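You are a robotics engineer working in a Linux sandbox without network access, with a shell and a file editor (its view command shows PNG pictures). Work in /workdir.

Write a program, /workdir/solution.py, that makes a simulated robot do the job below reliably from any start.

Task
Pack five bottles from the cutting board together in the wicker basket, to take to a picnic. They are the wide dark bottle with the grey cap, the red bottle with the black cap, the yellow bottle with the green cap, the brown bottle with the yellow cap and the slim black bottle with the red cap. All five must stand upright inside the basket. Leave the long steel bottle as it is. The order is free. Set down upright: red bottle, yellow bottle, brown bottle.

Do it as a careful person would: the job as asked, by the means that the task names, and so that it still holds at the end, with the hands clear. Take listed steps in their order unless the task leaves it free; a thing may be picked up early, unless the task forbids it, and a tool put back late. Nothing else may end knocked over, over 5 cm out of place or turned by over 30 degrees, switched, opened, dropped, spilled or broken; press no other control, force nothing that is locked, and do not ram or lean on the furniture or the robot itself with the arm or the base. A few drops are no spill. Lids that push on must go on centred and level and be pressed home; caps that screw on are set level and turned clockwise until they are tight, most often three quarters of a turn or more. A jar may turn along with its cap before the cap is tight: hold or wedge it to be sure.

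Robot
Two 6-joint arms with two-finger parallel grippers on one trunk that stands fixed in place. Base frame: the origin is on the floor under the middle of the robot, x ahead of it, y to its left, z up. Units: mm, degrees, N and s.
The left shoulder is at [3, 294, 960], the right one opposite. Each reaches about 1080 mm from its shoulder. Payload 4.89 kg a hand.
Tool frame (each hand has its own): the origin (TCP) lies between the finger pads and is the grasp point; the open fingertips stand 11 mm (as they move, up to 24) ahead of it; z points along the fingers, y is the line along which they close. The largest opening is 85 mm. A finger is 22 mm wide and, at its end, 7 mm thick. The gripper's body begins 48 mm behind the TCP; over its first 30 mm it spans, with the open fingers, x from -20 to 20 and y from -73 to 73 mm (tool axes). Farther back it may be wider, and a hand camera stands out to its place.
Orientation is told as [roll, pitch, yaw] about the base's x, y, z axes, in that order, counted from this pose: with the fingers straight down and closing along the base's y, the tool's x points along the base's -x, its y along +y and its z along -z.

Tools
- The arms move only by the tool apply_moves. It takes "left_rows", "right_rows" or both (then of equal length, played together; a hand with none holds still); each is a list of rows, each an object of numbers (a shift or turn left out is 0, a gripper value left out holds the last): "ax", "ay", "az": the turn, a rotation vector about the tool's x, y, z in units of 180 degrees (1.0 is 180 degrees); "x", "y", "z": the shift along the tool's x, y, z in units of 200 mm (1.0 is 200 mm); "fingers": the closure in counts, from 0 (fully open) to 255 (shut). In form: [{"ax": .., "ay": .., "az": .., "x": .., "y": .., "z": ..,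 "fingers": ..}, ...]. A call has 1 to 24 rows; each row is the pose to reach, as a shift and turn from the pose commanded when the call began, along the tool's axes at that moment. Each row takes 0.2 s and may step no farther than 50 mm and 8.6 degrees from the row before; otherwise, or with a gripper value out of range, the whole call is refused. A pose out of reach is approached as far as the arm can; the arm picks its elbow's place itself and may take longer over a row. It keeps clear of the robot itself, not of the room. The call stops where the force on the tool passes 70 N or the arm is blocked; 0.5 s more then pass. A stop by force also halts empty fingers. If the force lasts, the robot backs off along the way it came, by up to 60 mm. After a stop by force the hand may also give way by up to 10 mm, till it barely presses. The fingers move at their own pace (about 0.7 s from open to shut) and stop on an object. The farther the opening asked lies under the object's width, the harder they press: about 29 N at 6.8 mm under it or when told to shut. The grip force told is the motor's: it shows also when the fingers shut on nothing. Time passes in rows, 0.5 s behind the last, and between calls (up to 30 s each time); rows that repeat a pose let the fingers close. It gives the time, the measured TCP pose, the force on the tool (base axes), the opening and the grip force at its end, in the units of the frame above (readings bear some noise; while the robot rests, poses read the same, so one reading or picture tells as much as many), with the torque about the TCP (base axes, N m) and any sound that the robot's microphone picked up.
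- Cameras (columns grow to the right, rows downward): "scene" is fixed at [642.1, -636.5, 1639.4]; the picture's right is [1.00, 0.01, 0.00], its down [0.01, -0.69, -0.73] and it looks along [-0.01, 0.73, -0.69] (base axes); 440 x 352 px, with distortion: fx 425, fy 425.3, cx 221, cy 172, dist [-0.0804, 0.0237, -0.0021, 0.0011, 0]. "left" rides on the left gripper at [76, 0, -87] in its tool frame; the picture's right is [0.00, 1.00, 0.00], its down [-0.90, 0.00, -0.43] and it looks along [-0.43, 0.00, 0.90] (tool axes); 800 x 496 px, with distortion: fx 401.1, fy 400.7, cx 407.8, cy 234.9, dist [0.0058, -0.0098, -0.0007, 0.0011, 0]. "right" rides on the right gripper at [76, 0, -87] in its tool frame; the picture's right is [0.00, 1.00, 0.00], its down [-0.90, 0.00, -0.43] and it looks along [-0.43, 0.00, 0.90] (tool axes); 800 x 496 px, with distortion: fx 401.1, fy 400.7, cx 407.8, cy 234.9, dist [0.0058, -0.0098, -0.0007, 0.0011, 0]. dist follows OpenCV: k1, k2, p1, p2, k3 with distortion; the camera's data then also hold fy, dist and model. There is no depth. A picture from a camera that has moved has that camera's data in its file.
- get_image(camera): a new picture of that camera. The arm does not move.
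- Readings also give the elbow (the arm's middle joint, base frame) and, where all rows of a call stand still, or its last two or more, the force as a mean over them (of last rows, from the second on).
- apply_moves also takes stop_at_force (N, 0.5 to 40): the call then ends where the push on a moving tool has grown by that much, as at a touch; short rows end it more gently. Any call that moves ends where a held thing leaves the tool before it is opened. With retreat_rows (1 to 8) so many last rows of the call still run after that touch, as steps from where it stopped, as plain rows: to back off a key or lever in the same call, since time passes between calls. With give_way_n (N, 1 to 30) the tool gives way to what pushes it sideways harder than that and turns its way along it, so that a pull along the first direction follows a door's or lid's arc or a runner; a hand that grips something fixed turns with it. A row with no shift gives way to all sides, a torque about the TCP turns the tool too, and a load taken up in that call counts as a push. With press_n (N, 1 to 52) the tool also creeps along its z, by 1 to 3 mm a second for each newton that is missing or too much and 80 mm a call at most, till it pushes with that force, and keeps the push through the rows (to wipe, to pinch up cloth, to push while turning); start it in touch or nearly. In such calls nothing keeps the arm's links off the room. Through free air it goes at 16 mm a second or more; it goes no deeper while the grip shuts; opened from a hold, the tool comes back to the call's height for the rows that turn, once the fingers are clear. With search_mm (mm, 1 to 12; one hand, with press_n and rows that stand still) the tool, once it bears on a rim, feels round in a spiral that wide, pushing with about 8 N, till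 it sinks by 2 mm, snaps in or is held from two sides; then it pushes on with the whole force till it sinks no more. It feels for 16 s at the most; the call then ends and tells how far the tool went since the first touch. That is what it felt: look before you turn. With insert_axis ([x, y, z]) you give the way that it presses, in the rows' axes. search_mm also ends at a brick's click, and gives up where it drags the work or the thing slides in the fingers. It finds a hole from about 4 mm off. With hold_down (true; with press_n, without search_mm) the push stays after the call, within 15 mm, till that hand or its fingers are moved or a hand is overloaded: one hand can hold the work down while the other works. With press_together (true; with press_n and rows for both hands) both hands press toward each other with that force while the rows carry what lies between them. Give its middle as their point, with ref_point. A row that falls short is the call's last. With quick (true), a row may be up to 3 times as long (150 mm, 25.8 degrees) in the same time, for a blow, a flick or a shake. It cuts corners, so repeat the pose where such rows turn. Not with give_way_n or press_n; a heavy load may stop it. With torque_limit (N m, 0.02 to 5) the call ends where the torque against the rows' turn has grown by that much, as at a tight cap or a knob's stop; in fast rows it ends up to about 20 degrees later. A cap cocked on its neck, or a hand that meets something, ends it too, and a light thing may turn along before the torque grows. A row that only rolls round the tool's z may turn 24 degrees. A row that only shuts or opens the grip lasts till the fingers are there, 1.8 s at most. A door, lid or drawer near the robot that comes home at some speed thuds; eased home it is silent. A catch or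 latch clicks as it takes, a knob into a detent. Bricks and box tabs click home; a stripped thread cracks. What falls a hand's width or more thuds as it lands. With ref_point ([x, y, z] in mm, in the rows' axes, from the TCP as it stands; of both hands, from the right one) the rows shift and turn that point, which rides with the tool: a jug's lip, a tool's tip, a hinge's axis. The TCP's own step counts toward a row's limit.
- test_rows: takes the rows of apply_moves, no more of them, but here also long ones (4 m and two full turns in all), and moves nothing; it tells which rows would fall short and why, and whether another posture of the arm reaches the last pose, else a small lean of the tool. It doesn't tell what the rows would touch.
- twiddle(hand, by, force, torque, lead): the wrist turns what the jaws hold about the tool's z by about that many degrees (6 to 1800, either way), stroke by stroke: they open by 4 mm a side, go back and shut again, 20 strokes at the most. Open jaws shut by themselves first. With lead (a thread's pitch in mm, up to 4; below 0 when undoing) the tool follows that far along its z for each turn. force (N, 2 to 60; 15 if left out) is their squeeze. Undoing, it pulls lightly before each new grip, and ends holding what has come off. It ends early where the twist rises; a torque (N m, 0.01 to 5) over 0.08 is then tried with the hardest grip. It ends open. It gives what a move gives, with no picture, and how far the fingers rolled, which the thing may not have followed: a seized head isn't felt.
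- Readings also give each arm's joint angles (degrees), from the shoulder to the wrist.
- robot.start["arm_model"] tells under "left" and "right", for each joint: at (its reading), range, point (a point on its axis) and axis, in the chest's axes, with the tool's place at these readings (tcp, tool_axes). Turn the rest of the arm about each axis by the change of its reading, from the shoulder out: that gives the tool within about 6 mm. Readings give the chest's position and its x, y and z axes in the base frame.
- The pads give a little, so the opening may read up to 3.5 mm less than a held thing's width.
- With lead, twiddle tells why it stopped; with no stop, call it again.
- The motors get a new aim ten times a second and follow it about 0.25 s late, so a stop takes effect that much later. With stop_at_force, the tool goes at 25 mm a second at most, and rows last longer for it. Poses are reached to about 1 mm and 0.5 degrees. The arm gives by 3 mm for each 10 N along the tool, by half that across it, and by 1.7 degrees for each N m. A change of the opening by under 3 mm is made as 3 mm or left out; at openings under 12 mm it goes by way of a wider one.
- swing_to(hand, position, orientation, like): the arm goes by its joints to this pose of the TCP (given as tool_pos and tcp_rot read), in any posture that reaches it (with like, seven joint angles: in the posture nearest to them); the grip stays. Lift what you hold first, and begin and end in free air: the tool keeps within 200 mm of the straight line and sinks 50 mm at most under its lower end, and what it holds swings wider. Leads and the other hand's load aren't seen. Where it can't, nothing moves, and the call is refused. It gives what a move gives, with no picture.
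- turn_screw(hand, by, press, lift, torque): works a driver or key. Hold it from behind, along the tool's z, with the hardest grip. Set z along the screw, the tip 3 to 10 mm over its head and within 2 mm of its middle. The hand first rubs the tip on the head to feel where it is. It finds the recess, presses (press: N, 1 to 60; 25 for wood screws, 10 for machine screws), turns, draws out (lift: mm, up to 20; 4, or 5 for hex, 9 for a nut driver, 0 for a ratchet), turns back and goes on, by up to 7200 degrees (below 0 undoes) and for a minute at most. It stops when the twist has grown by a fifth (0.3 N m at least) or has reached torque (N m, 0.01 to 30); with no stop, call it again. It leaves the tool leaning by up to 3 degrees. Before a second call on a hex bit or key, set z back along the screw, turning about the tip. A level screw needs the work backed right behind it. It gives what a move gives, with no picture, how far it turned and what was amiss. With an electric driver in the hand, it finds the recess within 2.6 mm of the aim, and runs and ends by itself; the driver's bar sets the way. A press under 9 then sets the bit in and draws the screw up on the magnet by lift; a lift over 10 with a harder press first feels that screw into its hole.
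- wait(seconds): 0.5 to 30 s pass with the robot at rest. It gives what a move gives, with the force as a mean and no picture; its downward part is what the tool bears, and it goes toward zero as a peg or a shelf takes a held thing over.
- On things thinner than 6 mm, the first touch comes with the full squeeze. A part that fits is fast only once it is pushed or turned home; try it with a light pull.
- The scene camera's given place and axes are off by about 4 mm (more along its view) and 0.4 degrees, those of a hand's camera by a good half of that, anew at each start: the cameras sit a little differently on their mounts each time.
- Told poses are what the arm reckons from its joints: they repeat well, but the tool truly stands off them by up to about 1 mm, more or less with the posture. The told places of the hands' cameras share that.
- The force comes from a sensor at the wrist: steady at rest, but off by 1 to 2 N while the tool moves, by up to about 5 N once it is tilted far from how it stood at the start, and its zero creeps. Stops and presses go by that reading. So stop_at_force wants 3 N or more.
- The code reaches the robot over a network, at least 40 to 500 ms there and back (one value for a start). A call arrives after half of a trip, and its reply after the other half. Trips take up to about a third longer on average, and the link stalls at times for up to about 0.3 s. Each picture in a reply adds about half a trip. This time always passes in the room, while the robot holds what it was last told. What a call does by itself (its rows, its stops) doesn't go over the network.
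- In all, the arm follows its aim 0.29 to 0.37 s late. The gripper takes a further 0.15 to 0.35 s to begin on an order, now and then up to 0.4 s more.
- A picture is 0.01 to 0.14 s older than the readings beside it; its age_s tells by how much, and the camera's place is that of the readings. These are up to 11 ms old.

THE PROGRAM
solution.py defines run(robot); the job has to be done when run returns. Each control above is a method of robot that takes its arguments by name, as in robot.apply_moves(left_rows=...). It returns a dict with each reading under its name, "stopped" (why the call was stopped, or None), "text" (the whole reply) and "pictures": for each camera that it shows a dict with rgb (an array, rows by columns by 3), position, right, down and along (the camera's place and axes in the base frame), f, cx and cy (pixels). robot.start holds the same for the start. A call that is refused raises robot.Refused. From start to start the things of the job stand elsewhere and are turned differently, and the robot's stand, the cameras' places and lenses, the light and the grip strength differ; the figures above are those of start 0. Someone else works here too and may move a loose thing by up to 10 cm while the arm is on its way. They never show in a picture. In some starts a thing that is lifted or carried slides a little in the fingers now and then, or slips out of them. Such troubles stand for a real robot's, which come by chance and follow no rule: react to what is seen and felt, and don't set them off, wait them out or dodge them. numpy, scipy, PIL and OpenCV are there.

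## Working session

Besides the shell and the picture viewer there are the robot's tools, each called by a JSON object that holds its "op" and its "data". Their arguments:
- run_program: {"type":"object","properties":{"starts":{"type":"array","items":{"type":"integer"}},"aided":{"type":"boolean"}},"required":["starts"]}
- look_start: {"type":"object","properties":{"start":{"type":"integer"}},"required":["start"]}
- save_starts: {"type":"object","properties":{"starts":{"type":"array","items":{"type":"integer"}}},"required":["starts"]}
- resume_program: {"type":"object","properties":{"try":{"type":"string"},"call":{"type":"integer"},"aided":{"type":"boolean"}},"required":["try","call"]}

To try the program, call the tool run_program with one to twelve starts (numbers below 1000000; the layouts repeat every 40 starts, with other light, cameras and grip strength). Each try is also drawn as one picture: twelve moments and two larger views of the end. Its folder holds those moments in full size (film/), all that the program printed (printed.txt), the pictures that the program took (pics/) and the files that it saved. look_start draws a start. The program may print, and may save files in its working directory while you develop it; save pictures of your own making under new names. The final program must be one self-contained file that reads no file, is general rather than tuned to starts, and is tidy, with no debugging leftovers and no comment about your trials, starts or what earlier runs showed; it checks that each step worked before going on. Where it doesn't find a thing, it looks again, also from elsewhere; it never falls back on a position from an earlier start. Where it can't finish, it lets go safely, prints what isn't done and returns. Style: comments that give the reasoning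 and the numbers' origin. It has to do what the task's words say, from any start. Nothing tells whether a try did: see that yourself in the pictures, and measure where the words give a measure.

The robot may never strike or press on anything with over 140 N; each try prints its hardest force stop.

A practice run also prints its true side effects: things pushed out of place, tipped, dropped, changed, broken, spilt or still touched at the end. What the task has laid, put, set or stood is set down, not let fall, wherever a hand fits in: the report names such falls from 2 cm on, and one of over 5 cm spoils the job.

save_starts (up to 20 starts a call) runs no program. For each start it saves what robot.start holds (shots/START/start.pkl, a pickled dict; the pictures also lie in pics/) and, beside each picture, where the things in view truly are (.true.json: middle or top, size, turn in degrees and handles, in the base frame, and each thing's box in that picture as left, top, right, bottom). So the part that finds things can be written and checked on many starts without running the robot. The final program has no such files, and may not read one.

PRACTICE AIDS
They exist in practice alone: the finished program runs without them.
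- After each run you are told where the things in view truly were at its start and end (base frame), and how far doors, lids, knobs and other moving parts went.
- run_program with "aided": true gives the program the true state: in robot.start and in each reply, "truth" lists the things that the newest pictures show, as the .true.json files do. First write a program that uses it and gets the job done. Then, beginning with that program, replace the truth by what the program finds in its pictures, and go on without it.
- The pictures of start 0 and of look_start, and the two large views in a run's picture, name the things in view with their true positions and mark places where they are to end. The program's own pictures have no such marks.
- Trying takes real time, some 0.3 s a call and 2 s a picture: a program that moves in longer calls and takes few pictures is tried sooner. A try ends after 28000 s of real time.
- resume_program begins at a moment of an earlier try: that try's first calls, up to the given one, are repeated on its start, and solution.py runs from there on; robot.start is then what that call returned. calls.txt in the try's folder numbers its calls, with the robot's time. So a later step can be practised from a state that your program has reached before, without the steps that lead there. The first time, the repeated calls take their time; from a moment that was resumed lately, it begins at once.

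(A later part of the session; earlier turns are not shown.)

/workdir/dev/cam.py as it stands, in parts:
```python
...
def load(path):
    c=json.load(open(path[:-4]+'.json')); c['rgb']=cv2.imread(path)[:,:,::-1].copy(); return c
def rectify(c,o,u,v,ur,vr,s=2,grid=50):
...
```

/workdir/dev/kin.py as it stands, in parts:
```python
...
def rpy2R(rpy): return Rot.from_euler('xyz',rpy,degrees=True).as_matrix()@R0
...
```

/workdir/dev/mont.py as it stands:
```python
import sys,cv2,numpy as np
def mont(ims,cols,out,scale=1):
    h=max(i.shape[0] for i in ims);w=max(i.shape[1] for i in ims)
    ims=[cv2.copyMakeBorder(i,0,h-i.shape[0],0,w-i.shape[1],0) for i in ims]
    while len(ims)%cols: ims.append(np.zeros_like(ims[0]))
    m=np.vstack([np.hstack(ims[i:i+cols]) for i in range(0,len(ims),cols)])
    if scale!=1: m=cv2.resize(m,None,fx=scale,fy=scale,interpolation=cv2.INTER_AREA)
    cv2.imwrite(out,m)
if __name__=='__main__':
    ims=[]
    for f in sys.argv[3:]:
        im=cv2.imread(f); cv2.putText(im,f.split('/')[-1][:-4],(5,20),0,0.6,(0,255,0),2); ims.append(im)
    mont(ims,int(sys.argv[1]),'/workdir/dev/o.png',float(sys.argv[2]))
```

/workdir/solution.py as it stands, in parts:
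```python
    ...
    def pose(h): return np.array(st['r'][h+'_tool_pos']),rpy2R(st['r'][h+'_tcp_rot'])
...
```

View /workdir/dev/o.png

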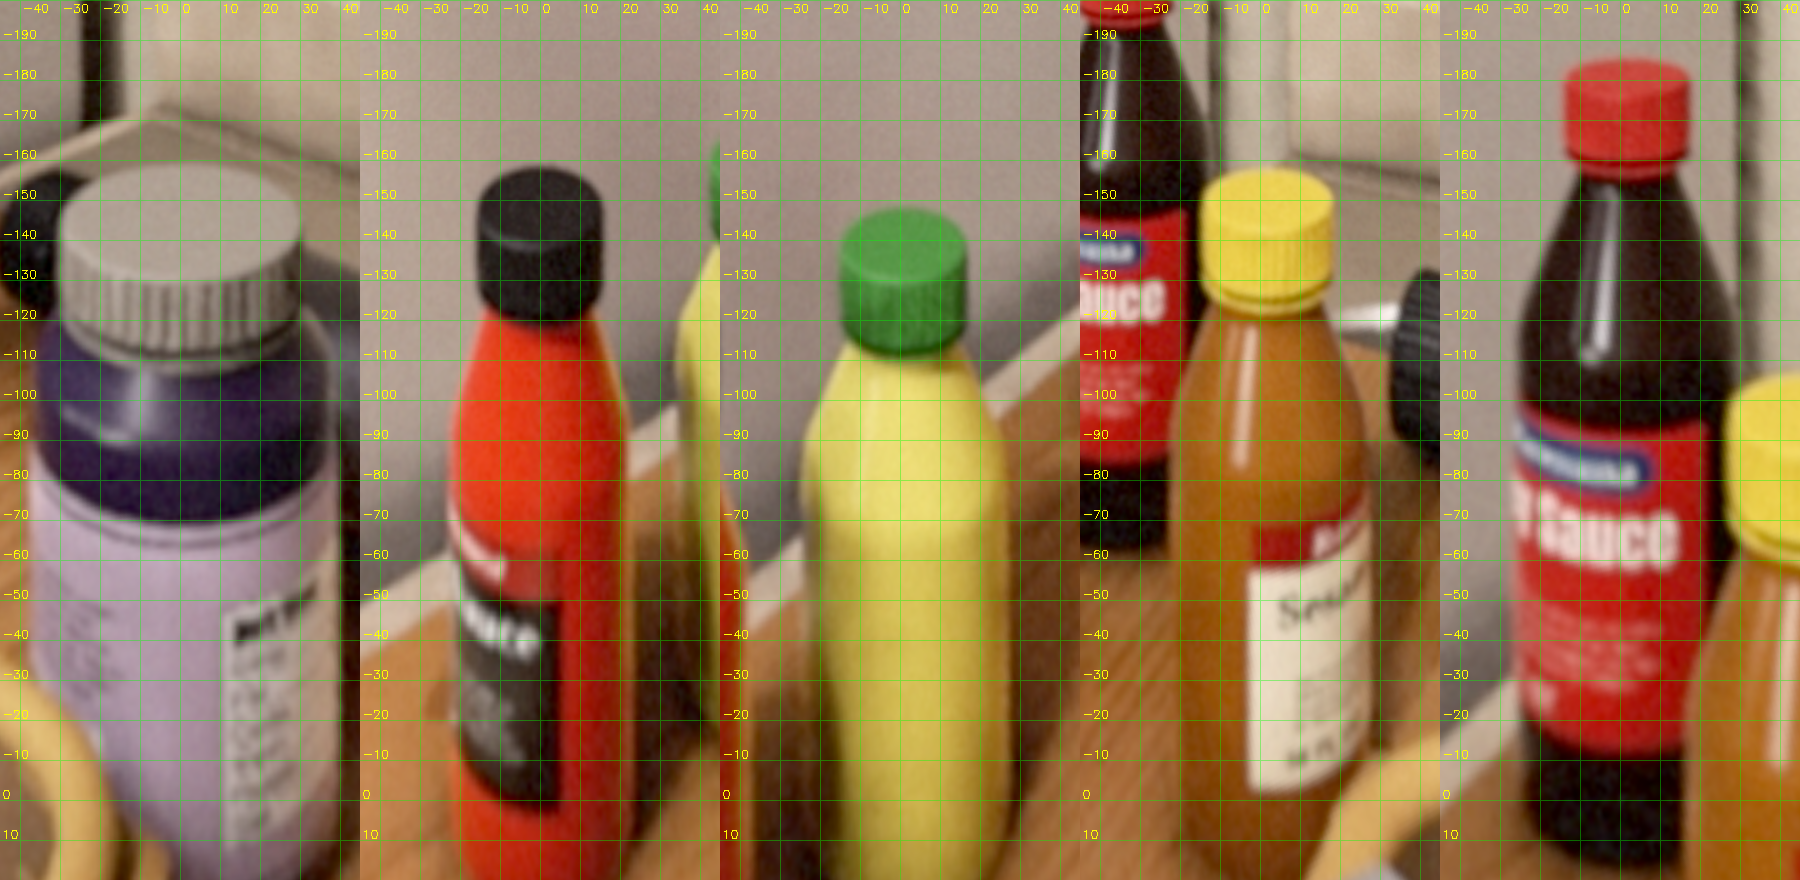

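View /workdir/dev/o2.png

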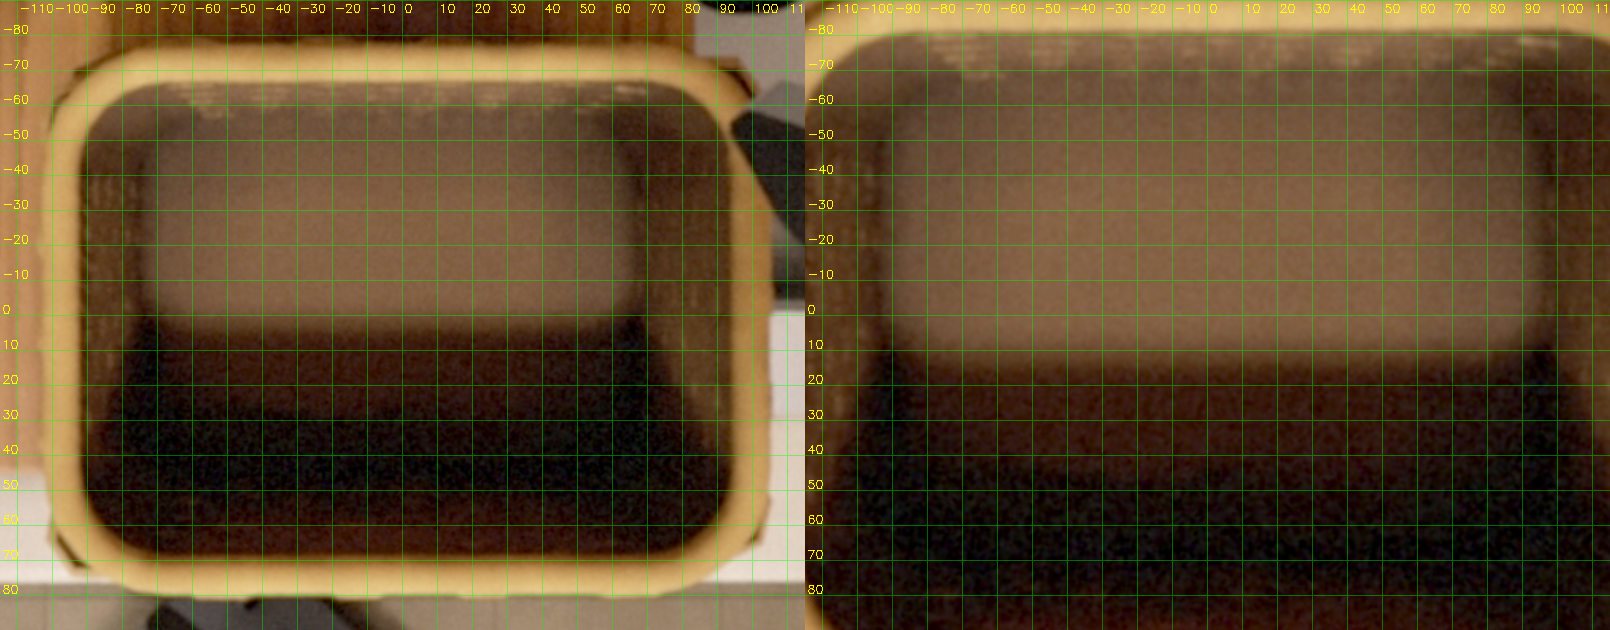

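```bash
cd /workdir; python3 - <<'E'
import numpy as np,time,sys
from scipy.optimize import minimize
r=np.array([37,28,25,24,22.]);N=['greens','soy','lemon','sesame','hot']
I,J=np.triu_indices(5,1)
def gaps(p):
    q=np.abs(p)-[92.5-25,68-25]
    d=np.linalg.norm(np.maximum(q,0),axis=1)+np.minimum(q.max(1),0)-25
    return np.r_[92.5-np.abs(p[:,0])-r,68-np.abs(p[:,1])-r,-d-r,np.linalg.norm(p[I]-p[J],axis=1)-r[I]-r[J]]
rng=np.random.default_rng(0);res={}
t=time.time()
for k in range(400):
    x=np.r_[(rng.uniform(-1,1,(5,2))*[60,35]).ravel(),0]
    o=minimize(lambda x:-x[-1],x,constraints={'type':'ineq','fun':lambda x:gaps(x[:10].reshape(5,2))-x[-1]},method='SLSQP')
    p=o.x[:10].reshape(5,2);p=p*np.sign(p[0]); res[round(gaps(p).min(),1)]=p.round(0).tolist()
print(time.time()-t)
for k in sorted(res)[::-1][:14]: print(k,res[k])
sys.path.insert(0,'dev')
from cam import *; from mont import mont
ims=[]
for f in ['006','013','020']:
    c=load(f'runs/002_start0/pics/{f}_right.png'); c['rgb']=(255*(c['rgb']/255.)**.7).astype(np.uint8)
    ims.append(rectify(c,[0,0,934],[1,0,0],[0,-1,0],(440,1150),(-300,350),.8,50))
for f in ['004','006','013']:
    c=load(f'runs/002_start0/pics/{f}_right.png'); c['rgb']=(255*(c['rgb']/255.)**.7).astype(np.uint8)
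    ims.append(rectify(c,[0,214,0],[1,0,0],[0,0,-1],(400,1110),(-1300,-700),.8,50))
mont(ims,3,'dev/o.png')
E
```

```text
9.525188684463501
8.2 [[24.0, 23.0], [-49.0, 32.0], [-59.0, -28.0], [60.0, -36.0], [-5.0, -38.0]]
8.1 [[34.0, 23.0], [-52.0, 32.0], [-59.0, -29.0], [-3.0, -36.0], [62.0, -38.0]]
8.0 [[20.0, 23.0], [-56.0, 32.0], [59.0, -35.0], [-60.0, -28.0], [-7.0, -38.0]]
7.9 [[35.0, 23.0], [-56.0, 27.0], [-4.0, -35.0], [-61.0, -36.0], [63.0, -38.0]]
7.8 [[26.0, 23.0], [-57.0, -24.0], [-43.0, 35.0], [61.0, -36.0], [-1.0, -38.0]]
7.7 [[37.0, 23.0], [-36.0, 22.0], [-3.0, -35.0], [-60.0, -33.0], [63.0, -38.0]]
7.6 [[27.0, 23.0], [-45.0, 32.0], [-10.0, -35.0], [61.0, -36.0], [-63.0, -22.0]]
7.5 [[28.0, 24.0], [-49.0, 18.0], [-9.0, -36.0], [61.0, -37.0], [-63.0, -39.0]]
7.4 [[40.0, 24.0], [-6.0, -33.0], [-29.0, 36.0], [-61.0, -11.0], [63.0, -39.0]]
7.3 [[12.0, 24.0], [57.0, -33.0], [-57.0, 36.0], [-61.0, -20.0], [-11.0, -39.0]]
7.2 [[12.0, 24.0], [57.0, -33.0], [-60.0, -19.0], [-61.0, 37.0], [-10.0, -39.0]]
7.1 [[48.0, 24.0], [-57.0, -33.0], [-60.0, 36.0], [17.0, -37.0], [-15.0, 6.0]]
7.0 [[13.0, 24.0], [57.0, -33.0], [-60.0, -36.0], [-61.0, 20.0], [-7.0, -39.0]]
6.9 [[32.0, 24.0], [-11.0, -33.0], [-36.0, 36.0], [62.0, -37.0], [-64.0, -10.0]]
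```

View /workdir/dev/o.png

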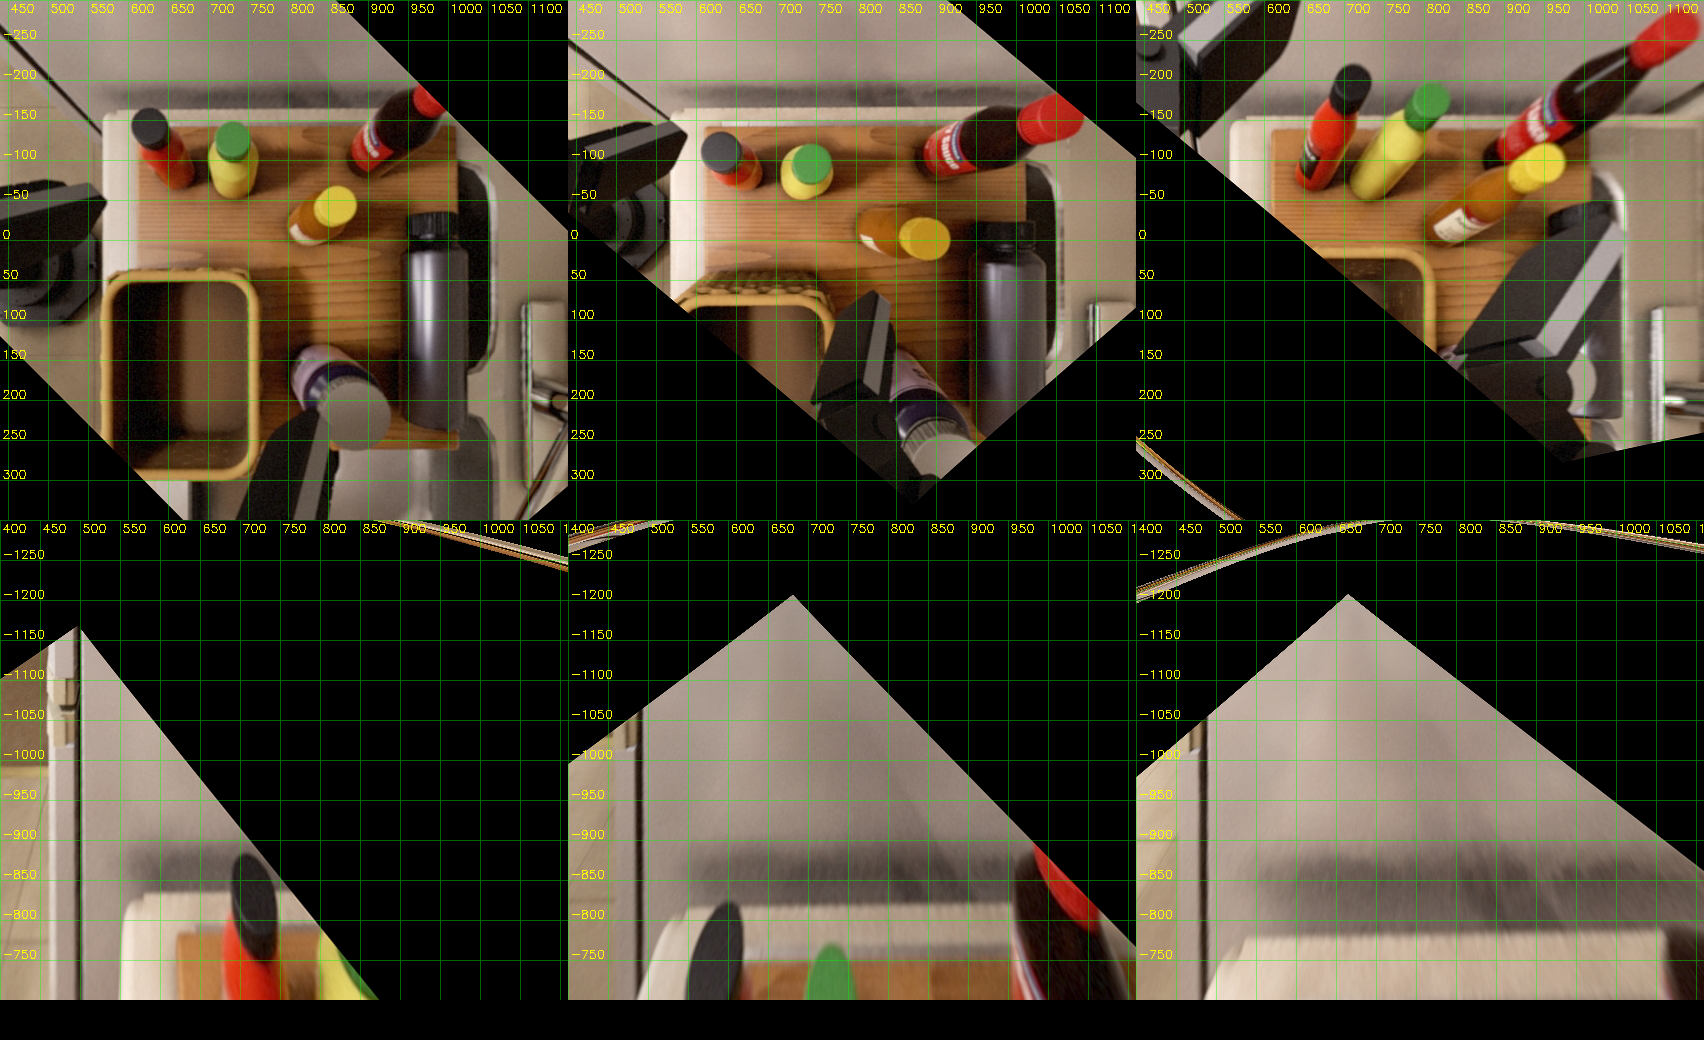

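```bash
cd /workdir; python3 - <<'E'
import sys,re,glob,json,ast; sys.path.insert(0,'dev')
from kin import *
t=open('runs/002_start0/printed.txt').read()
P=[ast.literal_eval(x) for x in re.findall(r'right_tool_pos: (\[.*\])',t)][1:];O=[ast.literal_eval(x) for x in re.findall(r'right_tcp_rot: (\[.*\])',t)][1:]
for p,o,f in zip(P,O,sorted(glob.glob('runs/002_start0/pics/*right.json'))[1:]):
    c=json.load(open(f));R=rpy2R(o)
    print((R.T@(np.array(c['position'])-p)).round(1),(R.T@c['along']).round(4),(R.T@c['right']).round(4))
E
python3 dev/mont.py 2 .7 runs/002_start0/pics/04[27]_right.png
```

```text
[ 75.9  -0.1 -87.4] [-4.299e-01  7.000e-04  9.029e-01] [ 1.e-03  1.e+00 -4.e-04]
[ 75.6   0.  -87. ] [-0.4287  0.0014  0.9034] [-2.0e-04  1.0e+00 -1.5e-03]
[ 75.7  -0.1 -87.4] [-4.291e-01  2.000e-04  9.033e-01] [ 1.e-04  1.e+00 -2.e-04]
[ 75.5  -0.6 -87. ] [-0.4312  0.0014  0.9023] [-5.0000e-04  1.0001e+00 -1.7000e-03]
[ 75.8  -0.3 -86.9] [-4.272e-01 -1.000e-04  9.041e-01] [0.0031 1.     0.0016]
[ 76.   -0.3 -87.3] [-0.429   0.0028  0.9033] [ 2.000e-04  9.999e-01 -3.100e-03]
[ 75.5  -0.5 -86.9] [-0.4305  0.0023  0.9026] [ 9.0e-04  1.0e+00 -2.2e-03]
[ 75.6  -0.3 -86.9] [-4.305e-01  7.000e-04  9.025e-01] [ 1.000e-03  9.999e-01 -3.000e-04]
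[ 75.8  -0.3 -87. ] [-0.4301  0.0015  0.9029] [ 7.0e-04  1.0e+00 -1.3e-03]
[ 75.7  -0.6 -86.9] [-4.305e-01 -1.000e-04  9.025e-01] [1.1e-03 1.0e+00 6.0e-04]
[ 76.4  -0.8 -87.4] [-4.294e-01  9.000e-04  9.031e-01] [ 1.1e-03  1.0e+00 -6.0e-04]
[ 75.6  -0.3 -86.9] [-0.4299  0.001   0.9028] [ 1.2e-03  1.0e+00 -5.0e-04]
[ 75.9  -0.6 -86.8] [-4.309e-01  8.000e-04  9.024e-01] [ 8.e-04  1.e+00 -6.e-04]
[ 76.2  -0.3 -87.5] [-4.294e-01  9.000e-04  9.032e-01] [ 1.4e-03  1.0e+00 -4.0e-04]
[ 75.4  -0.4 -87.4] [-4.304e-01  5.000e-04  9.027e-01] [-5.e-04  1.e+00 -9.e-04]
```

View /workdir/dev/o.png

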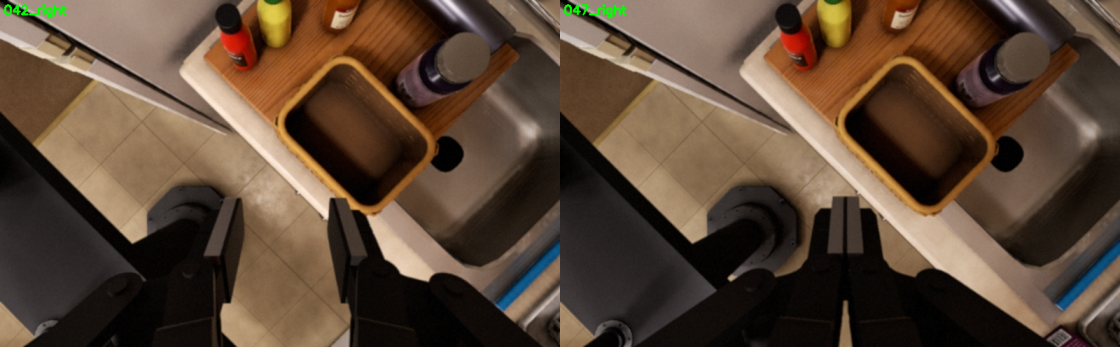

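```bash
cd /workdir; mkdir -p src; cat > src/a_geometry.py <<'E'
"""Pack five bottles from the cutting board upright into the wicker basket."""

import functools
import heapq
import itertools
from dataclasses import dataclass
from typing import NamedTuple

import cv2
import numpy as np
from scipy.optimize import least_squares, minimize
from scipy.spatial.transform import Rotation

UP = np.array([0.0, 0.0, 1.0])
BOARD_Z = 934.0
BOARD_HALF = np.array([200.0, 202.0])
FRIDGE_GAP = 58.0
BASKET_FLOOR_Z = BOARD_Z + 5
BASKET_RIM_Z = BOARD_Z + 100
BASKET_HALF = np.array([92.5, 68.0])
BASKET_CORNER = 25.0
RIM_WIDTH = 11.0


def unit(v):
    return v / np.linalg.norm(v, axis=-1, keepdims=True)


def heading(degrees):
    a = np.radians(degrees)
    return np.stack([np.cos(a), np.sin(a), np.zeros_like(a)], -1)


def rounded_box(points, half, corner=0.0):
    """Signed distance from a centred box with rounded corners, in any dimension."""
    q = np.abs(points) - (half - corner)
    return np.linalg.norm(np.maximum(q, 0), axis=-1) + np.minimum(q.max(-1), 0) - corner


class Kind:
    def __init__(self, name, outline):
        self.name = name
        self.outline = np.array(outline, float)
        self.radius = self.outline[0, 0]
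        self.cap_radius, self.height = self.outline[-1]
        self.cap_height = self.height - self.outline[-2, 1]
        self.grip_depth = min(10.0, self.cap_height - 10)

    def radius_at(self, height):
        return np.interp(height, self.outline[:, 1], self.outline[:, 0])

    @functools.cached_property
    def distances(self):
        radius, height = np.meshgrid(np.arange(0, 120, 0.5), np.arange(-80, 260, 0.5), indexing="ij")
        inside = (radius <= self.radius_at(height)) & (height >= 0) & (height <= self.height)
        away = [cv2.distanceTransform(m.astype(np.uint8), cv2.DIST_L2, 5) for m in (~inside, inside)]
        return (away[0] - away[1]) / 2


GREENS = Kind("wide dark bottle", [(37, 0), (37, 106), (35, 115), (29.5, 125), (29.5, 143)])
SOY = Kind("slim black bottle", [(28, 0), (28, 108), (24, 128), (13, 157), (16, 158), (16, 180)])
LEMON = Kind("yellow bottle", [(25, 0), (25, 82), (22, 97), (13, 117), (16, 118), (16, 140)])
SESAME = Kind("brown bottle", [(24, 0), (24, 90), (21, 106), (13, 127), (16, 128), (16, 150)])
HOT = Kind("red bottle", [(22, 0), (22, 90), (19.5, 106), (13, 127), (16, 128), (16, 150)])
KINDS = (GREENS, SOY, LEMON, SESAME, HOT)


@dataclass(eq=False)
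class Bottle:
    kind: Kind
    top: np.ndarray
    axis: np.ndarray

    @classmethod
    def standing(cls, kind, xy, floor):
        return cls(kind, np.array([xy[0], xy[1], floor + kind.height]), UP)

    @property
    def foot(self):
        return self.top - self.kind.height * self.axis

    @property
    def lean(self):
        return np.degrees(np.arccos(np.clip(self.axis[2], -1, 1)))

    def distance(self, points):
        offset = points - self.foot
        height = offset @ self.axis
        radius = np.sqrt(np.maximum(np.einsum("...i,...i", offset, offset) - height ** 2, 0))
        table = self.kind.distances
        return table[np.minimum(2 * radius + 0.5, len(table) - 1).astype(int),
                     np.clip(2 * height + 160.5, 0, table.shape[1] - 1).astype(int)]

    def spokes(self, count):
        side = unit(np.cross(self.axis, [0.6, 0.8, 0.0] if abs(self.axis[2]) > 0.5 else UP))
        return heading(np.arange(count) * 360 / count) @ np.array([side, np.cross(self.axis, side), self.axis])

    def surface(self):
        heights = np.linspace(0, self.kind.height, 14)
        rings = self.kind.radius_at(heights)[:, None, None] * self.spokes(16)
        return (self.foot + heights[:, None, None] * self.axis + rings).reshape(-1, 3)


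@dataclass(eq=False)
class Basket:
    middle: np.ndarray
    yaw: float

    @property
    def axes(self):
        return heading(np.array([self.yaw, self.yaw + 90]))[:, :2]

    def local(self, points):
        return (points[..., :2] - self.middle) @ self.axes.T

    def world(self, local):
        return self.middle + local @ self.axes

    def depth_inside(self, points):
        return -rounded_box(self.local(points), BASKET_HALF, BASKET_CORNER)

    def distance(self, points):
        aside = np.abs(self.depth_inside(points) + RIM_WIDTH / 2) - RIM_WIDTH / 2
        above = points[..., 2] - (BASKET_RIM_Z + RIM_WIDTH / 2)
        return np.hypot(np.maximum(aside, 0), np.maximum(above, 0)) + np.minimum(np.maximum(aside, above), 0)


@dataclass(eq=False)
class Block:
    low: np.ndarray
    high: np.ndarray

    def distance(self, points):
        return rounded_box(points - (self.low + self.high) / 2, (self.high - self.low) / 2)


def room_blocks(board):
    def block(x, y, top):
        return Block(np.array([board[0] + x[0], board[1] + y[0], 0]), np.array([board[0] + x[1], board[1] + y[1], top]))
    wall = BOARD_HALF[1] + FRIDGE_GAP
    return [block((-260, 600), (-1500, wall), BOARD_Z),
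            block((-380, 600), (wall, 1500), 1900),
            block((130, 600), (-350, 110), BOARD_Z + 85),
            block((230, 600), (-1500, wall), BOARD_Z + 170),
            block((-260, 600), (-1500, -430), BOARD_Z + 170)]


class Pose(NamedTuple):
    p: np.ndarray
    R: np.ndarray

    def shifted(self, by):
        return Pose(self.p + by, self.R)

    def carry(self, bottle):
        return Bottle(bottle.kind, self.p + self.R @ bottle.top, self.R @ bottle.axis)

    def relative(self, bottle):
        return Bottle(bottle.kind, (bottle.top - self.p) @ self.R, bottle.axis @ self.R)


FINGERS_DOWN = np.diag([-1.0, 1.0, -1.0])


def hand_axes(azimuth, tilt):
    ahead = heading(azimuth)
    sin, cos = (f(np.radians(tilt))[..., None] for f in (np.sin, np.cos))
    x, z = cos * ahead + sin * UP, sin * ahead - cos * UP
    return np.stack([x, np.cross(z, x), z], -1)


def turn_between(a, b):
    return Rotation.from_matrix(a.R.T @ b.R).as_rotvec(degrees=True)


def blend(a, b, shares):
    turns = Rotation.from_rotvec(shares[:, None] * turn_between(a, b), degrees=True)
    return Pose(a.p + shares[:, None] * (b.p - a.p), a.R @ turns.as_matrix())


SHOULDER = np.array([60.0, -420.0, 960.0])
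UPPER_ARM, FOREARM, WRIST_ASIDE, WRIST_AHEAD, TOOL_LENGTH = 425.0, 392.0, 134.0, 100.0, 242.1
LINK_RADIUS = 50.0


def solve_arm(pose):
    def dot(a, b):
        return np.einsum("...i,...i", a, b)
    x, z = pose.R[..., 0], pose.R[..., 2]
    wrist = pose.p - TOOL_LENGTH * z - SHOULDER
    pan = np.arctan2(wrist[..., 1], wrist[..., 0]) - np.arcsin(
        WRIST_ASIDE / np.maximum(np.hypot(wrist[..., 0], wrist[..., 1]), WRIST_ASIDE))
    ahead, left = heading(np.degrees(pan)), heading(np.degrees(pan) + 90)
    link = unit(np.cross(z, left) + 1e-9)
    knuckle = wrist - WRIST_AHEAD * link
    out, up = dot(knuckle, ahead), knuckle[..., 2]
    bend = np.arccos(np.clip((out ** 2 + up ** 2 - UPPER_ARM ** 2 - FOREARM ** 2) / (2 * UPPER_ARM * FOREARM), -1, 1))
    lift = np.arctan2(out, up) - np.arctan2(FOREARM * np.sin(bend), UPPER_ARM + FOREARM * np.cos(bend))
    pitch = lift + bend - np.arctan2(-link[..., 2], dot(link, ahead))
    swivel = np.arccos(np.clip(dot(z, left), -1, 1))
    roll = np.arctan2(dot(np.cross(x, link), z), -dot(link, x))
    joints = np.degrees(np.stack([pan, lift, 0 * pan, bend, pitch, swivel, roll], -1))
    elbow = UPPER_ARM * (np.sin(lift)[..., None] * ahead + np.cos(lift)[..., None] * UP)
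    forearm_end = knuckle - WRIST_ASIDE * left
    chain = [wrist - 10 * z, knuckle + 15 * left, forearm_end - 20 * left, elbow]
    links = [a + s * (b - a) for a, b in zip(chain, chain[1:]) for s in np.linspace(0, 1, 6)]
    return joints, SHOULDER + np.stack(links, -2)


def reachable(pose, spare=0.0):
    joints = solve_arm(pose)[0]
    low = np.array([-100, -60, -1, 12 + spare, 0, 30, -60])
    high = np.array([100, 100, 1, 135, 205, 150, 172 - spare / 2])
    return ((joints > low) & (joints < high)).all(-1)


def box_skin(x, y, z):
    sides = [np.linspace(a, b, int((b - a) / 9) + 2) for a, b in (x, y, z)]
    grid = np.stack(np.meshgrid(*sides, indexing="ij"), -1)
    skin = np.ones(grid.shape[:3], bool)
    skin[1:-1, 1:-1, 1:-1] = False
    return grid[skin]


def finger_boxes(opening):
    inner = opening / 2
    tip = 11 + np.sqrt(57.5 ** 2 - (inner - 5.7) ** 2) - 44
    return [((-11, 11), (inner, inner + 8), (tip - 8, tip)),
            ((-12, 12), (inner, inner + 16), (tip - 38, tip - 8)),
            ((-14, 14), (inner + 4, inner + 32), (tip - 58, tip - 40)),
            ((-20, 20), (min(inner, 10), inner + 14), (-78, tip - 46)),
            ((-14, 14), (30, max(inner + 32, 68)), (-94, tip - 62))]


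@functools.lru_cache(maxsize=None)
def hand_points(opening):
    finger = np.vstack([box_skin(*box) for box in finger_boxes(opening)])
    rings = [radius * heading(np.arange(0, 360, 15)) + z * UP
             for radius, z in [(28, -80), (38, -90)] + [(41, z) for z in range(-105, -240, -20)]]
    return np.vstack([finger, finger * [1, -1, 1], *rings,
                      box_skin((-56, -48), (-22, 22), (-126, -72)),
                      box_skin((85, 103), (-24, 24), (-118, -74))])


def clearances(poses, points, obstacles):
    cloud = poses.p[..., None, :] + points @ np.swapaxes(poses.R, -1, -2)
    links = solve_arm(poses)[1]
    return np.stack([np.minimum(thing.distance(cloud).min(-1), thing.distance(links).min(-1) - LINK_RADIUS)
                     for thing in obstacles], -1)
E
cat > src/c_plan.py <<'E'


GRIP_AHEAD = 8.0
TILTS = np.arange(0.0, 71, 10)
AZIMUTHS = np.arange(10.0, 141, 10)
ROUTE_CLEARANCE = 24.0


def pick_opening(kind):
    return min(2 * kind.cap_radius + 24, 85.0)


def release_opening(kind):
    return 2 * kind.cap_radius + 14


def cap_grasp(bottle, axes):
    return Pose(bottle.top - bottle.kind.grip_depth * UP - GRIP_AHEAD * axes[..., 2], axes)


def risk(clearance):
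    return np.exp(-np.minimum(clearance, 40) / 4)


def find_route(start, goal, points, obstacles):
    ends = Pose(np.array([start.p, goal.p]), np.array([start.R, goal.R]))
    needed = np.minimum(ROUTE_CLEARANCE, clearances(ends, points, obstacles).min(0) - 1.5)

    def free(poses):
        return reachable(poses, -3) & (clearances(poses, points, obstacles) >= needed).all(-1)

    def length(a, b):
        return np.linalg.norm(b.p - a.p) + 2 * np.linalg.norm(turn_between(a, b))

    nodes = [start, goal]
    for end in (start, goal):
        home = np.degrees(np.arctan2(*(SHOULDER - end.p)[1::-1]))
        backs = [0 * UP] + [far * heading(home + aside) for far in (45, 110) for aside in (0, -45, 45)]
        places = np.array([end.p + back + rise * UP for back in backs for rise in (40, 90, 125, 160, 195)])
        usable = free(Pose(places, np.broadcast_to(end.R, (len(places), 3, 3))))
        nodes += [Pose(place, end.R) for place in places[usable]]
    lengths = functools.cache(lambda i, j: length(nodes[i], nodes[j]))
    queue, settled = [(0.0, 0.0, [0])], set()
    while queue:
        _, so_far, path = heapq.heappop(queue)
        here = path[-1]
        if here in settled:
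            continue
        if len(path) > 1:
            shares = np.linspace(0, 1, int(lengths(path[-2], here) / 14) + 3)[1:-1]
            poses = blend(nodes[path[-2]], nodes[here], shares)
            if not all(free(Pose(poses.p[i::3], poses.R[i::3])).all() for i in range(min(3, len(shares)))):
                continue
        if here == 1:
            return [nodes[i] for i in path[1:]]
        settled.add(here)
        for other in set(range(len(nodes))) - settled:
            total = so_far + lengths(here, other) + 40
            heapq.heappush(queue, (total + lengths(other, 1), total, path + [other]))
    return None


def packing_gaps(places, radii, count):
    first, second = np.triu_indices(len(radii), 1)
    first, second = first[first < count], second[first < count]
    between = np.linalg.norm(places[first] - places[second], axis=1) - radii[first] - radii[second]
    walls = BASKET_HALF - np.abs(places[:count]) - radii[:count, None]
    corners = -rounded_box(places[:count], BASKET_HALF, BASKET_CORNER) - radii[:count]
    return np.concatenate([between, walls.ravel(), corners])


def widen_gaps(kinds, places, packed):
    radii = np.array([kind.radius for kind in [*kinds, *packed]])
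    fixed = np.reshape(list(packed.values()), (-1, 2))

    def gaps(x):
        return packing_gaps(np.vstack([x[:-1].reshape(-1, 2), fixed]), radii, len(kinds))

    x = minimize(lambda x: -x[-1] - np.minimum(gaps(x), 14).sum() / 50, np.append(places, 0), method="SLSQP",
                 constraints={"type": "ineq", "fun": lambda x: gaps(x) - x[-1]},
                 options={"maxiter": 40, "ftol": 1e-3}).x
    return gaps(x).min(), dict(zip(kinds, x[:-1].reshape(-1, 2)))


def packings(kinds, packed):
    found = []
    if not packed and len(kinds) == len(KINDS):
        rows = np.array([[35, 23], [-50, 30], [-60, -30], [0, -37], [60, -37]])
        for small in itertools.permutations(KINDS[2:]):
            gap, places = widen_gaps([*KINDS[:2], *small], rows, {})
            found += [(gap, {kind: place * mirror for kind, place in places.items()})
                      for mirror in itertools.product((1, -1), repeat=2)]
        return found
    random = np.random.default_rng(0)
    for _ in range(12 * len(kinds)):
        gap, places = widen_gaps(kinds, random.uniform(-1, 1, (len(kinds), 2)) * (BASKET_HALF - 28), packed)
        if all(max(np.linalg.norm(places[k] - other[k]) for k in kinds) > 12 for _, other in found):
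            found.append((gap, places))
    best = max(gap for gap, _ in found)
    return sorted((f for f in found if f[0] > best - 2), key=lambda f: -f[0])[:12]


class GraspTable:
    def __init__(self, bottle, opening, rise, fixed, others):
        self.axes = hand_axes(*np.meshgrid(AZIMUTHS, TILTS))
        poses = cap_grasp(bottle, self.axes)
        usable = reachable(poses, 6) & reachable(poses.shifted(rise * UP), 3)
        self.others = [other.kind for other in others]
        self.room = np.full((*usable.shape, len(fixed) + len(others)), -99.0)
        self.room[usable] = clearances(Pose(poses.p[usable], poses.R[usable]), hand_points(opening), fixed + others)
        self.fixed = len(fixed)

    def costs(self, present):
        columns = [*range(self.fixed)] + [self.fixed + i for i, kind in enumerate(self.others) if kind in present]
        return risk(self.room[..., columns]).sum(-1) + 1e-4 * np.abs(AZIMUTHS - 55)


class Step(NamedTuple):
    kind: Kind
    pick_axes: np.ndarray
    places: dict
    cost: float


def plan_next(waiting, packed, basket, fixed):
    kinds = [bottle.kind for bottle in waiting]
    fixed = fixed + [basket] + packed
    picks = {b.kind: GraspTable(b, pick_opening(b.kind), 25, fixed, [o for o in waiting if o is not b])
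             for b in waiting}
    best = None
    for gap, places in packings(kinds, {b.kind: basket.local(b.top) for b in packed}):
        targets = [Bottle.standing(kind, basket.world(places[kind]), BASKET_FLOOR_Z) for kind in kinds]
        drops = {b.kind: GraspTable(b, release_opening(b.kind), 170, fixed, [o for o in targets if o is not b])
                 for b in targets}

        @functools.cache
        def finish(left):
            options = []
            for kind in left:
                pick = picks[kind].costs(left)
                by_tilt = pick.min(1) + drops[kind].costs(set(kinds) - set(left)).min(1) + 3e-4 * np.abs(TILTS - 30)
                tilt = by_tilt.argmin()
                rest = tuple(k for k in left if k is not kind)
                total = by_tilt[tilt] + (finish(rest).cost if rest else 10 * risk(gap))
                options.append(Step(kind, picks[kind].axes[tilt, pick[tilt].argmin()], places, total))
            return min(options, key=lambda step: step.cost)

        step = finish(tuple(kinds))
        if best is None or step.cost < best.cost:
            best = step
    return best
E
cat > dev/tplan.py <<'E'
import json,sys,time
exec(open('/workdir/src/a_geometry.py').read()+open('/workdir/src/c_plan.py').read())
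NAMES={'greens bottle':GREENS,'soy sauce bottle':SOY,'lemon juice bottle':LEMON,'sesame oil bottle':SESAME,'hot sauce bottle':HOT}
print(len(hand_points(56.)))
for s in map(int,sys.argv[1:]):
    T={}
    for c in ['scene','left','right']:
        for t in json.load(open(f'/workdir/shots/{s}/pics/000_{c}.true.json'))['things']:
            if 'centre' in t: T[t['name']]=t
    d=np.array(T['freezer door']['centre'][:2]); basket=Basket(d+[205,-634.],90.); board=basket.middle+[125,82]
    waiting=[Bottle.standing(k,T[n]['centre'],BOARD_Z) for n,k in NAMES.items()]; packed=[]; room=room_blocks(board)
    print('start',s)
    while waiting:
        t=time.time(); st=plan_next(waiting,packed,basket,room); t1=time.time()-t
        b=[b for b in waiting if b.kind is st.kind][0]; waiting.remove(b)
        g=cap_grasp(b,st.pick_axes); z=g.R[:,2]; tilt=np.degrees(np.arccos(-z[2])); az=np.degrees(np.arctan2(g.R[0,1],-g.R[1,1]))
        obs=room+[basket]+waiting+packed
        cp=clearances(g,hand_points(pick_opening(b.kind)),obs)
        tb=Bottle.standing(b.kind,basket.world(st.places[b.kind]),BASKET_FLOOR_Z)
        tab=GraspTable(tb,release_opening(b.kind),170,obs,[]); ti=int(round(tilt/10)); ai=tab.costs(())[ti].argmin()
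        goal=cap_grasp(tb,tab.axes[ti,ai]).shifted(170*UP)
        t=time.time(); r=find_route(g.shifted(25*UP),goal,np.vstack([hand_points(2*b.kind.cap_radius),g.relative(b).surface()]),obs); t2=time.time()-t
        packed.append(tb)
        print(f'  {b.kind.name:18s} tilt {tilt:3.0f} az {az:4.0f} pick {cp.min():5.1f}({cp.argmin()}) | az {AZIMUTHS[ai]:4.0f} place {tab.room[ti,ai].min():5.1f} {st.places[b.kind].round()} cost {st.cost:.2f} t {t1:.1f} {t2:.1f} route',None if r is None else [(q.p-g.p).round().astype(int).tolist() for q in r[:-1]])
E
python3 dev/tplan.py 0 4 12 17 5 18
```

```text
1344
start 0
  wide dark bottle   tilt  30 az   50 pick  37.5(5) | az   50 place  26.9 [ 34. -23.] cost 1.40 t 6.1 0.1 route [[0, 0, 115]]
  brown bottle       tilt  30 az   60 pick  42.8(7) | az   30 place  26.3 [-2. 36.] cost 1.42 t 3.1 0.3 route [[-29, -106, 185]]
  red bottle         tilt   0 az  140 pick  31.5(7) | az  130 place  15.3 [58. 38.] cost 2.09 t 1.4 0.2 route [[-4, -45, 115]]
  yellow bottle      tilt  30 az   50 pick  63.1(8) | az  110 place  17.3 [-59.  26.] cost 1.25 t 0.5 0.5 route [[-16, -109, 220]]
  slim black bottle  tilt  40 az   50 pick  61.7(1) | az   60 place  23.6 [-39. -32.] cost 1.23 t 0.1 0.3 route [[-93, -58, 185]]
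start 4
  slim black bottle  tilt  30 az   60 pick  39.3(9) | az   50 place  54.2 [-50. -30.] cost 1.45 t 5.1 0.2 route [[-9, -44, 150]]
  yellow bottle      tilt  40 az   60 pick  29.5(9) | az   30 place  13.5 [-59.  31.] cost 1.46 t 2.5 0.7 route [[-87, -67, 150], [-162, -304, 215]]
  red bottle         tilt  20 az   60 pick  32.5(8) | az  120 place  16.0 [-5. 38.] cost 1.40 t 1.3 0.2 route [[-97, -51, 185]]
  wide dark bottle   tilt  10 az   60 pick  32.9(7) | az   70 place  17.1 [ 24. -23.] cost 1.36 t 0.4 0.5 route [[-46, -100, 150], [-103, -38, 220], [-142, 67, 215]]
  brown bottle       tilt  10 az   50 pick  37.8(1) | az  130 place  18.9 [60. 36.] cost 1.34 t 0.1 0.2 route [[-2, -45, 115]]
start 12
  yellow bottle      tilt  30 az   50 pick  28.7(9) | az   50 place  18.8 [ 59. -31.] cost 1.37 t 4.5 0.4 route [[-35, -29, 185]]
  wide dark bottle   tilt  30 az   50 pick  35.4(5) | az   50 place  26.6 [-26. -23.] cost 1.51 t 3.2 0.1 route [[0, 0, 115]]
  brown bottle       tilt  30 az   60 pick  42.4(8) | az   30 place  22.3 [-61.  36.] cost 1.51 t 1.0 0.3 route [[-40, -20, 185]]
  red bottle         tilt  10 az   60 pick  29.5(5) | az  130 place  17.3 [-0. 38.] cost 1.49 t 0.4 0.2 route [[0, 0, 150]]
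  slim black bottle  tilt  50 az   40 pick  44.4(1) | az   50 place  24.7 [57. 30.] cost 1.45 t 0.1 0.3 route [[-94, -57, 185]]
start 17
  yellow bottle      tilt  40 az   70 pick  28.0(9) | az   60 place  14.7 [59. 31.] cost 1.42 t 3.3 0.2 route [[-94, -57, 220]]
  brown bottle       tilt  30 az   50 pick  33.6(1) | az   80 place  22.0 [ 3. 36.] cost 1.39 t 2.6 0.3 route [[1, -110, 185]]
  slim black bottle  tilt  40 az   50 pick  31.5(7) | az   40 place  23.7 [ 43. -28.] cost 1.38 t 0.8 0.2 route [[-45, 4, 65], [-85, -70, 150]]
  wide dark bottle   tilt  40 az   50 pick  38.5(5) | az  100 place  17.5 [-34. -23.] cost 1.37 t 0.3 0.1 route [[0, 0, 115]]
  red bottle         tilt  30 az   50 pick  36.0(8) | az   40 place  15.5 [-62.  38.] cost 1.35 t 0.1 0.7 route [[-88, -66, 220], [-131, -250, 215]]
start 5
  yellow bottle      tilt  20 az   90 pick  27.3(1) | az  120 place  18.1 [59. 31.] cost 1.40 t 4.3 0.3 route [[-45, -1, 65], [-76, -79, 115]]
  red bottle         tilt  30 az   60 pick  36.5(9) | az   80 place  22.0 [ 5. 38.] cost 1.37 t 3.0 0.4 route [[0, 0, 185]]
  slim black bottle  tilt  30 az   50 pick  60.7(9) | az   40 place  26.0 [ 51. -30.] cost 1.36 t 1.0 0.1 route [[-10, -44, 115]]
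  wide dark bottle   tilt  30 az   50 pick  39.6(5) | az  110 place  18.5 [-24. -23.] cost 1.36 t 0.4 0.2 route [[0, 0, 115]]
  brown bottle       tilt  40 az   50 pick  29.5(8) | az   50 place  17.5 [-60.  36.] cost 1.34 t 0.1 1.0 route [[-89, -64, 220], [-224, -262, 215]]
start 18
  slim black bottle  tilt  30 az   50 pick  42.2(7) | az   50 place  54.3 [-51. -28.] cost 1.43 t 5.9 0.2 route [[-14, -43, 150]]
  yellow bottle      tilt  60 az  100 pick  29.0(7) | az   30 place  15.9 [-59.  32.] cost 1.43 t 3.0 0.5 route [[-25, -107, 185], [-171, -248, 215]]
  red bottle         tilt   0 az   60 pick  29.4(5) | az  100 place  25.7 [-5. 38.] cost 1.37 t 1.4 0.3 route [[-44, 8, 150]]
  wide dark bottle   tilt   0 az   50 pick  31.6(7) | az   60 place  26.5 [ 24. -23.] cost 1.35 t 0.4 0.3 route None
  brown bottle       tilt  10 az   50 pick  34.8(1) | az  130 place  18.9 [60. 36.] cost 1.34 t 0.1 0.2 route [[-88, -66, 115]]
```

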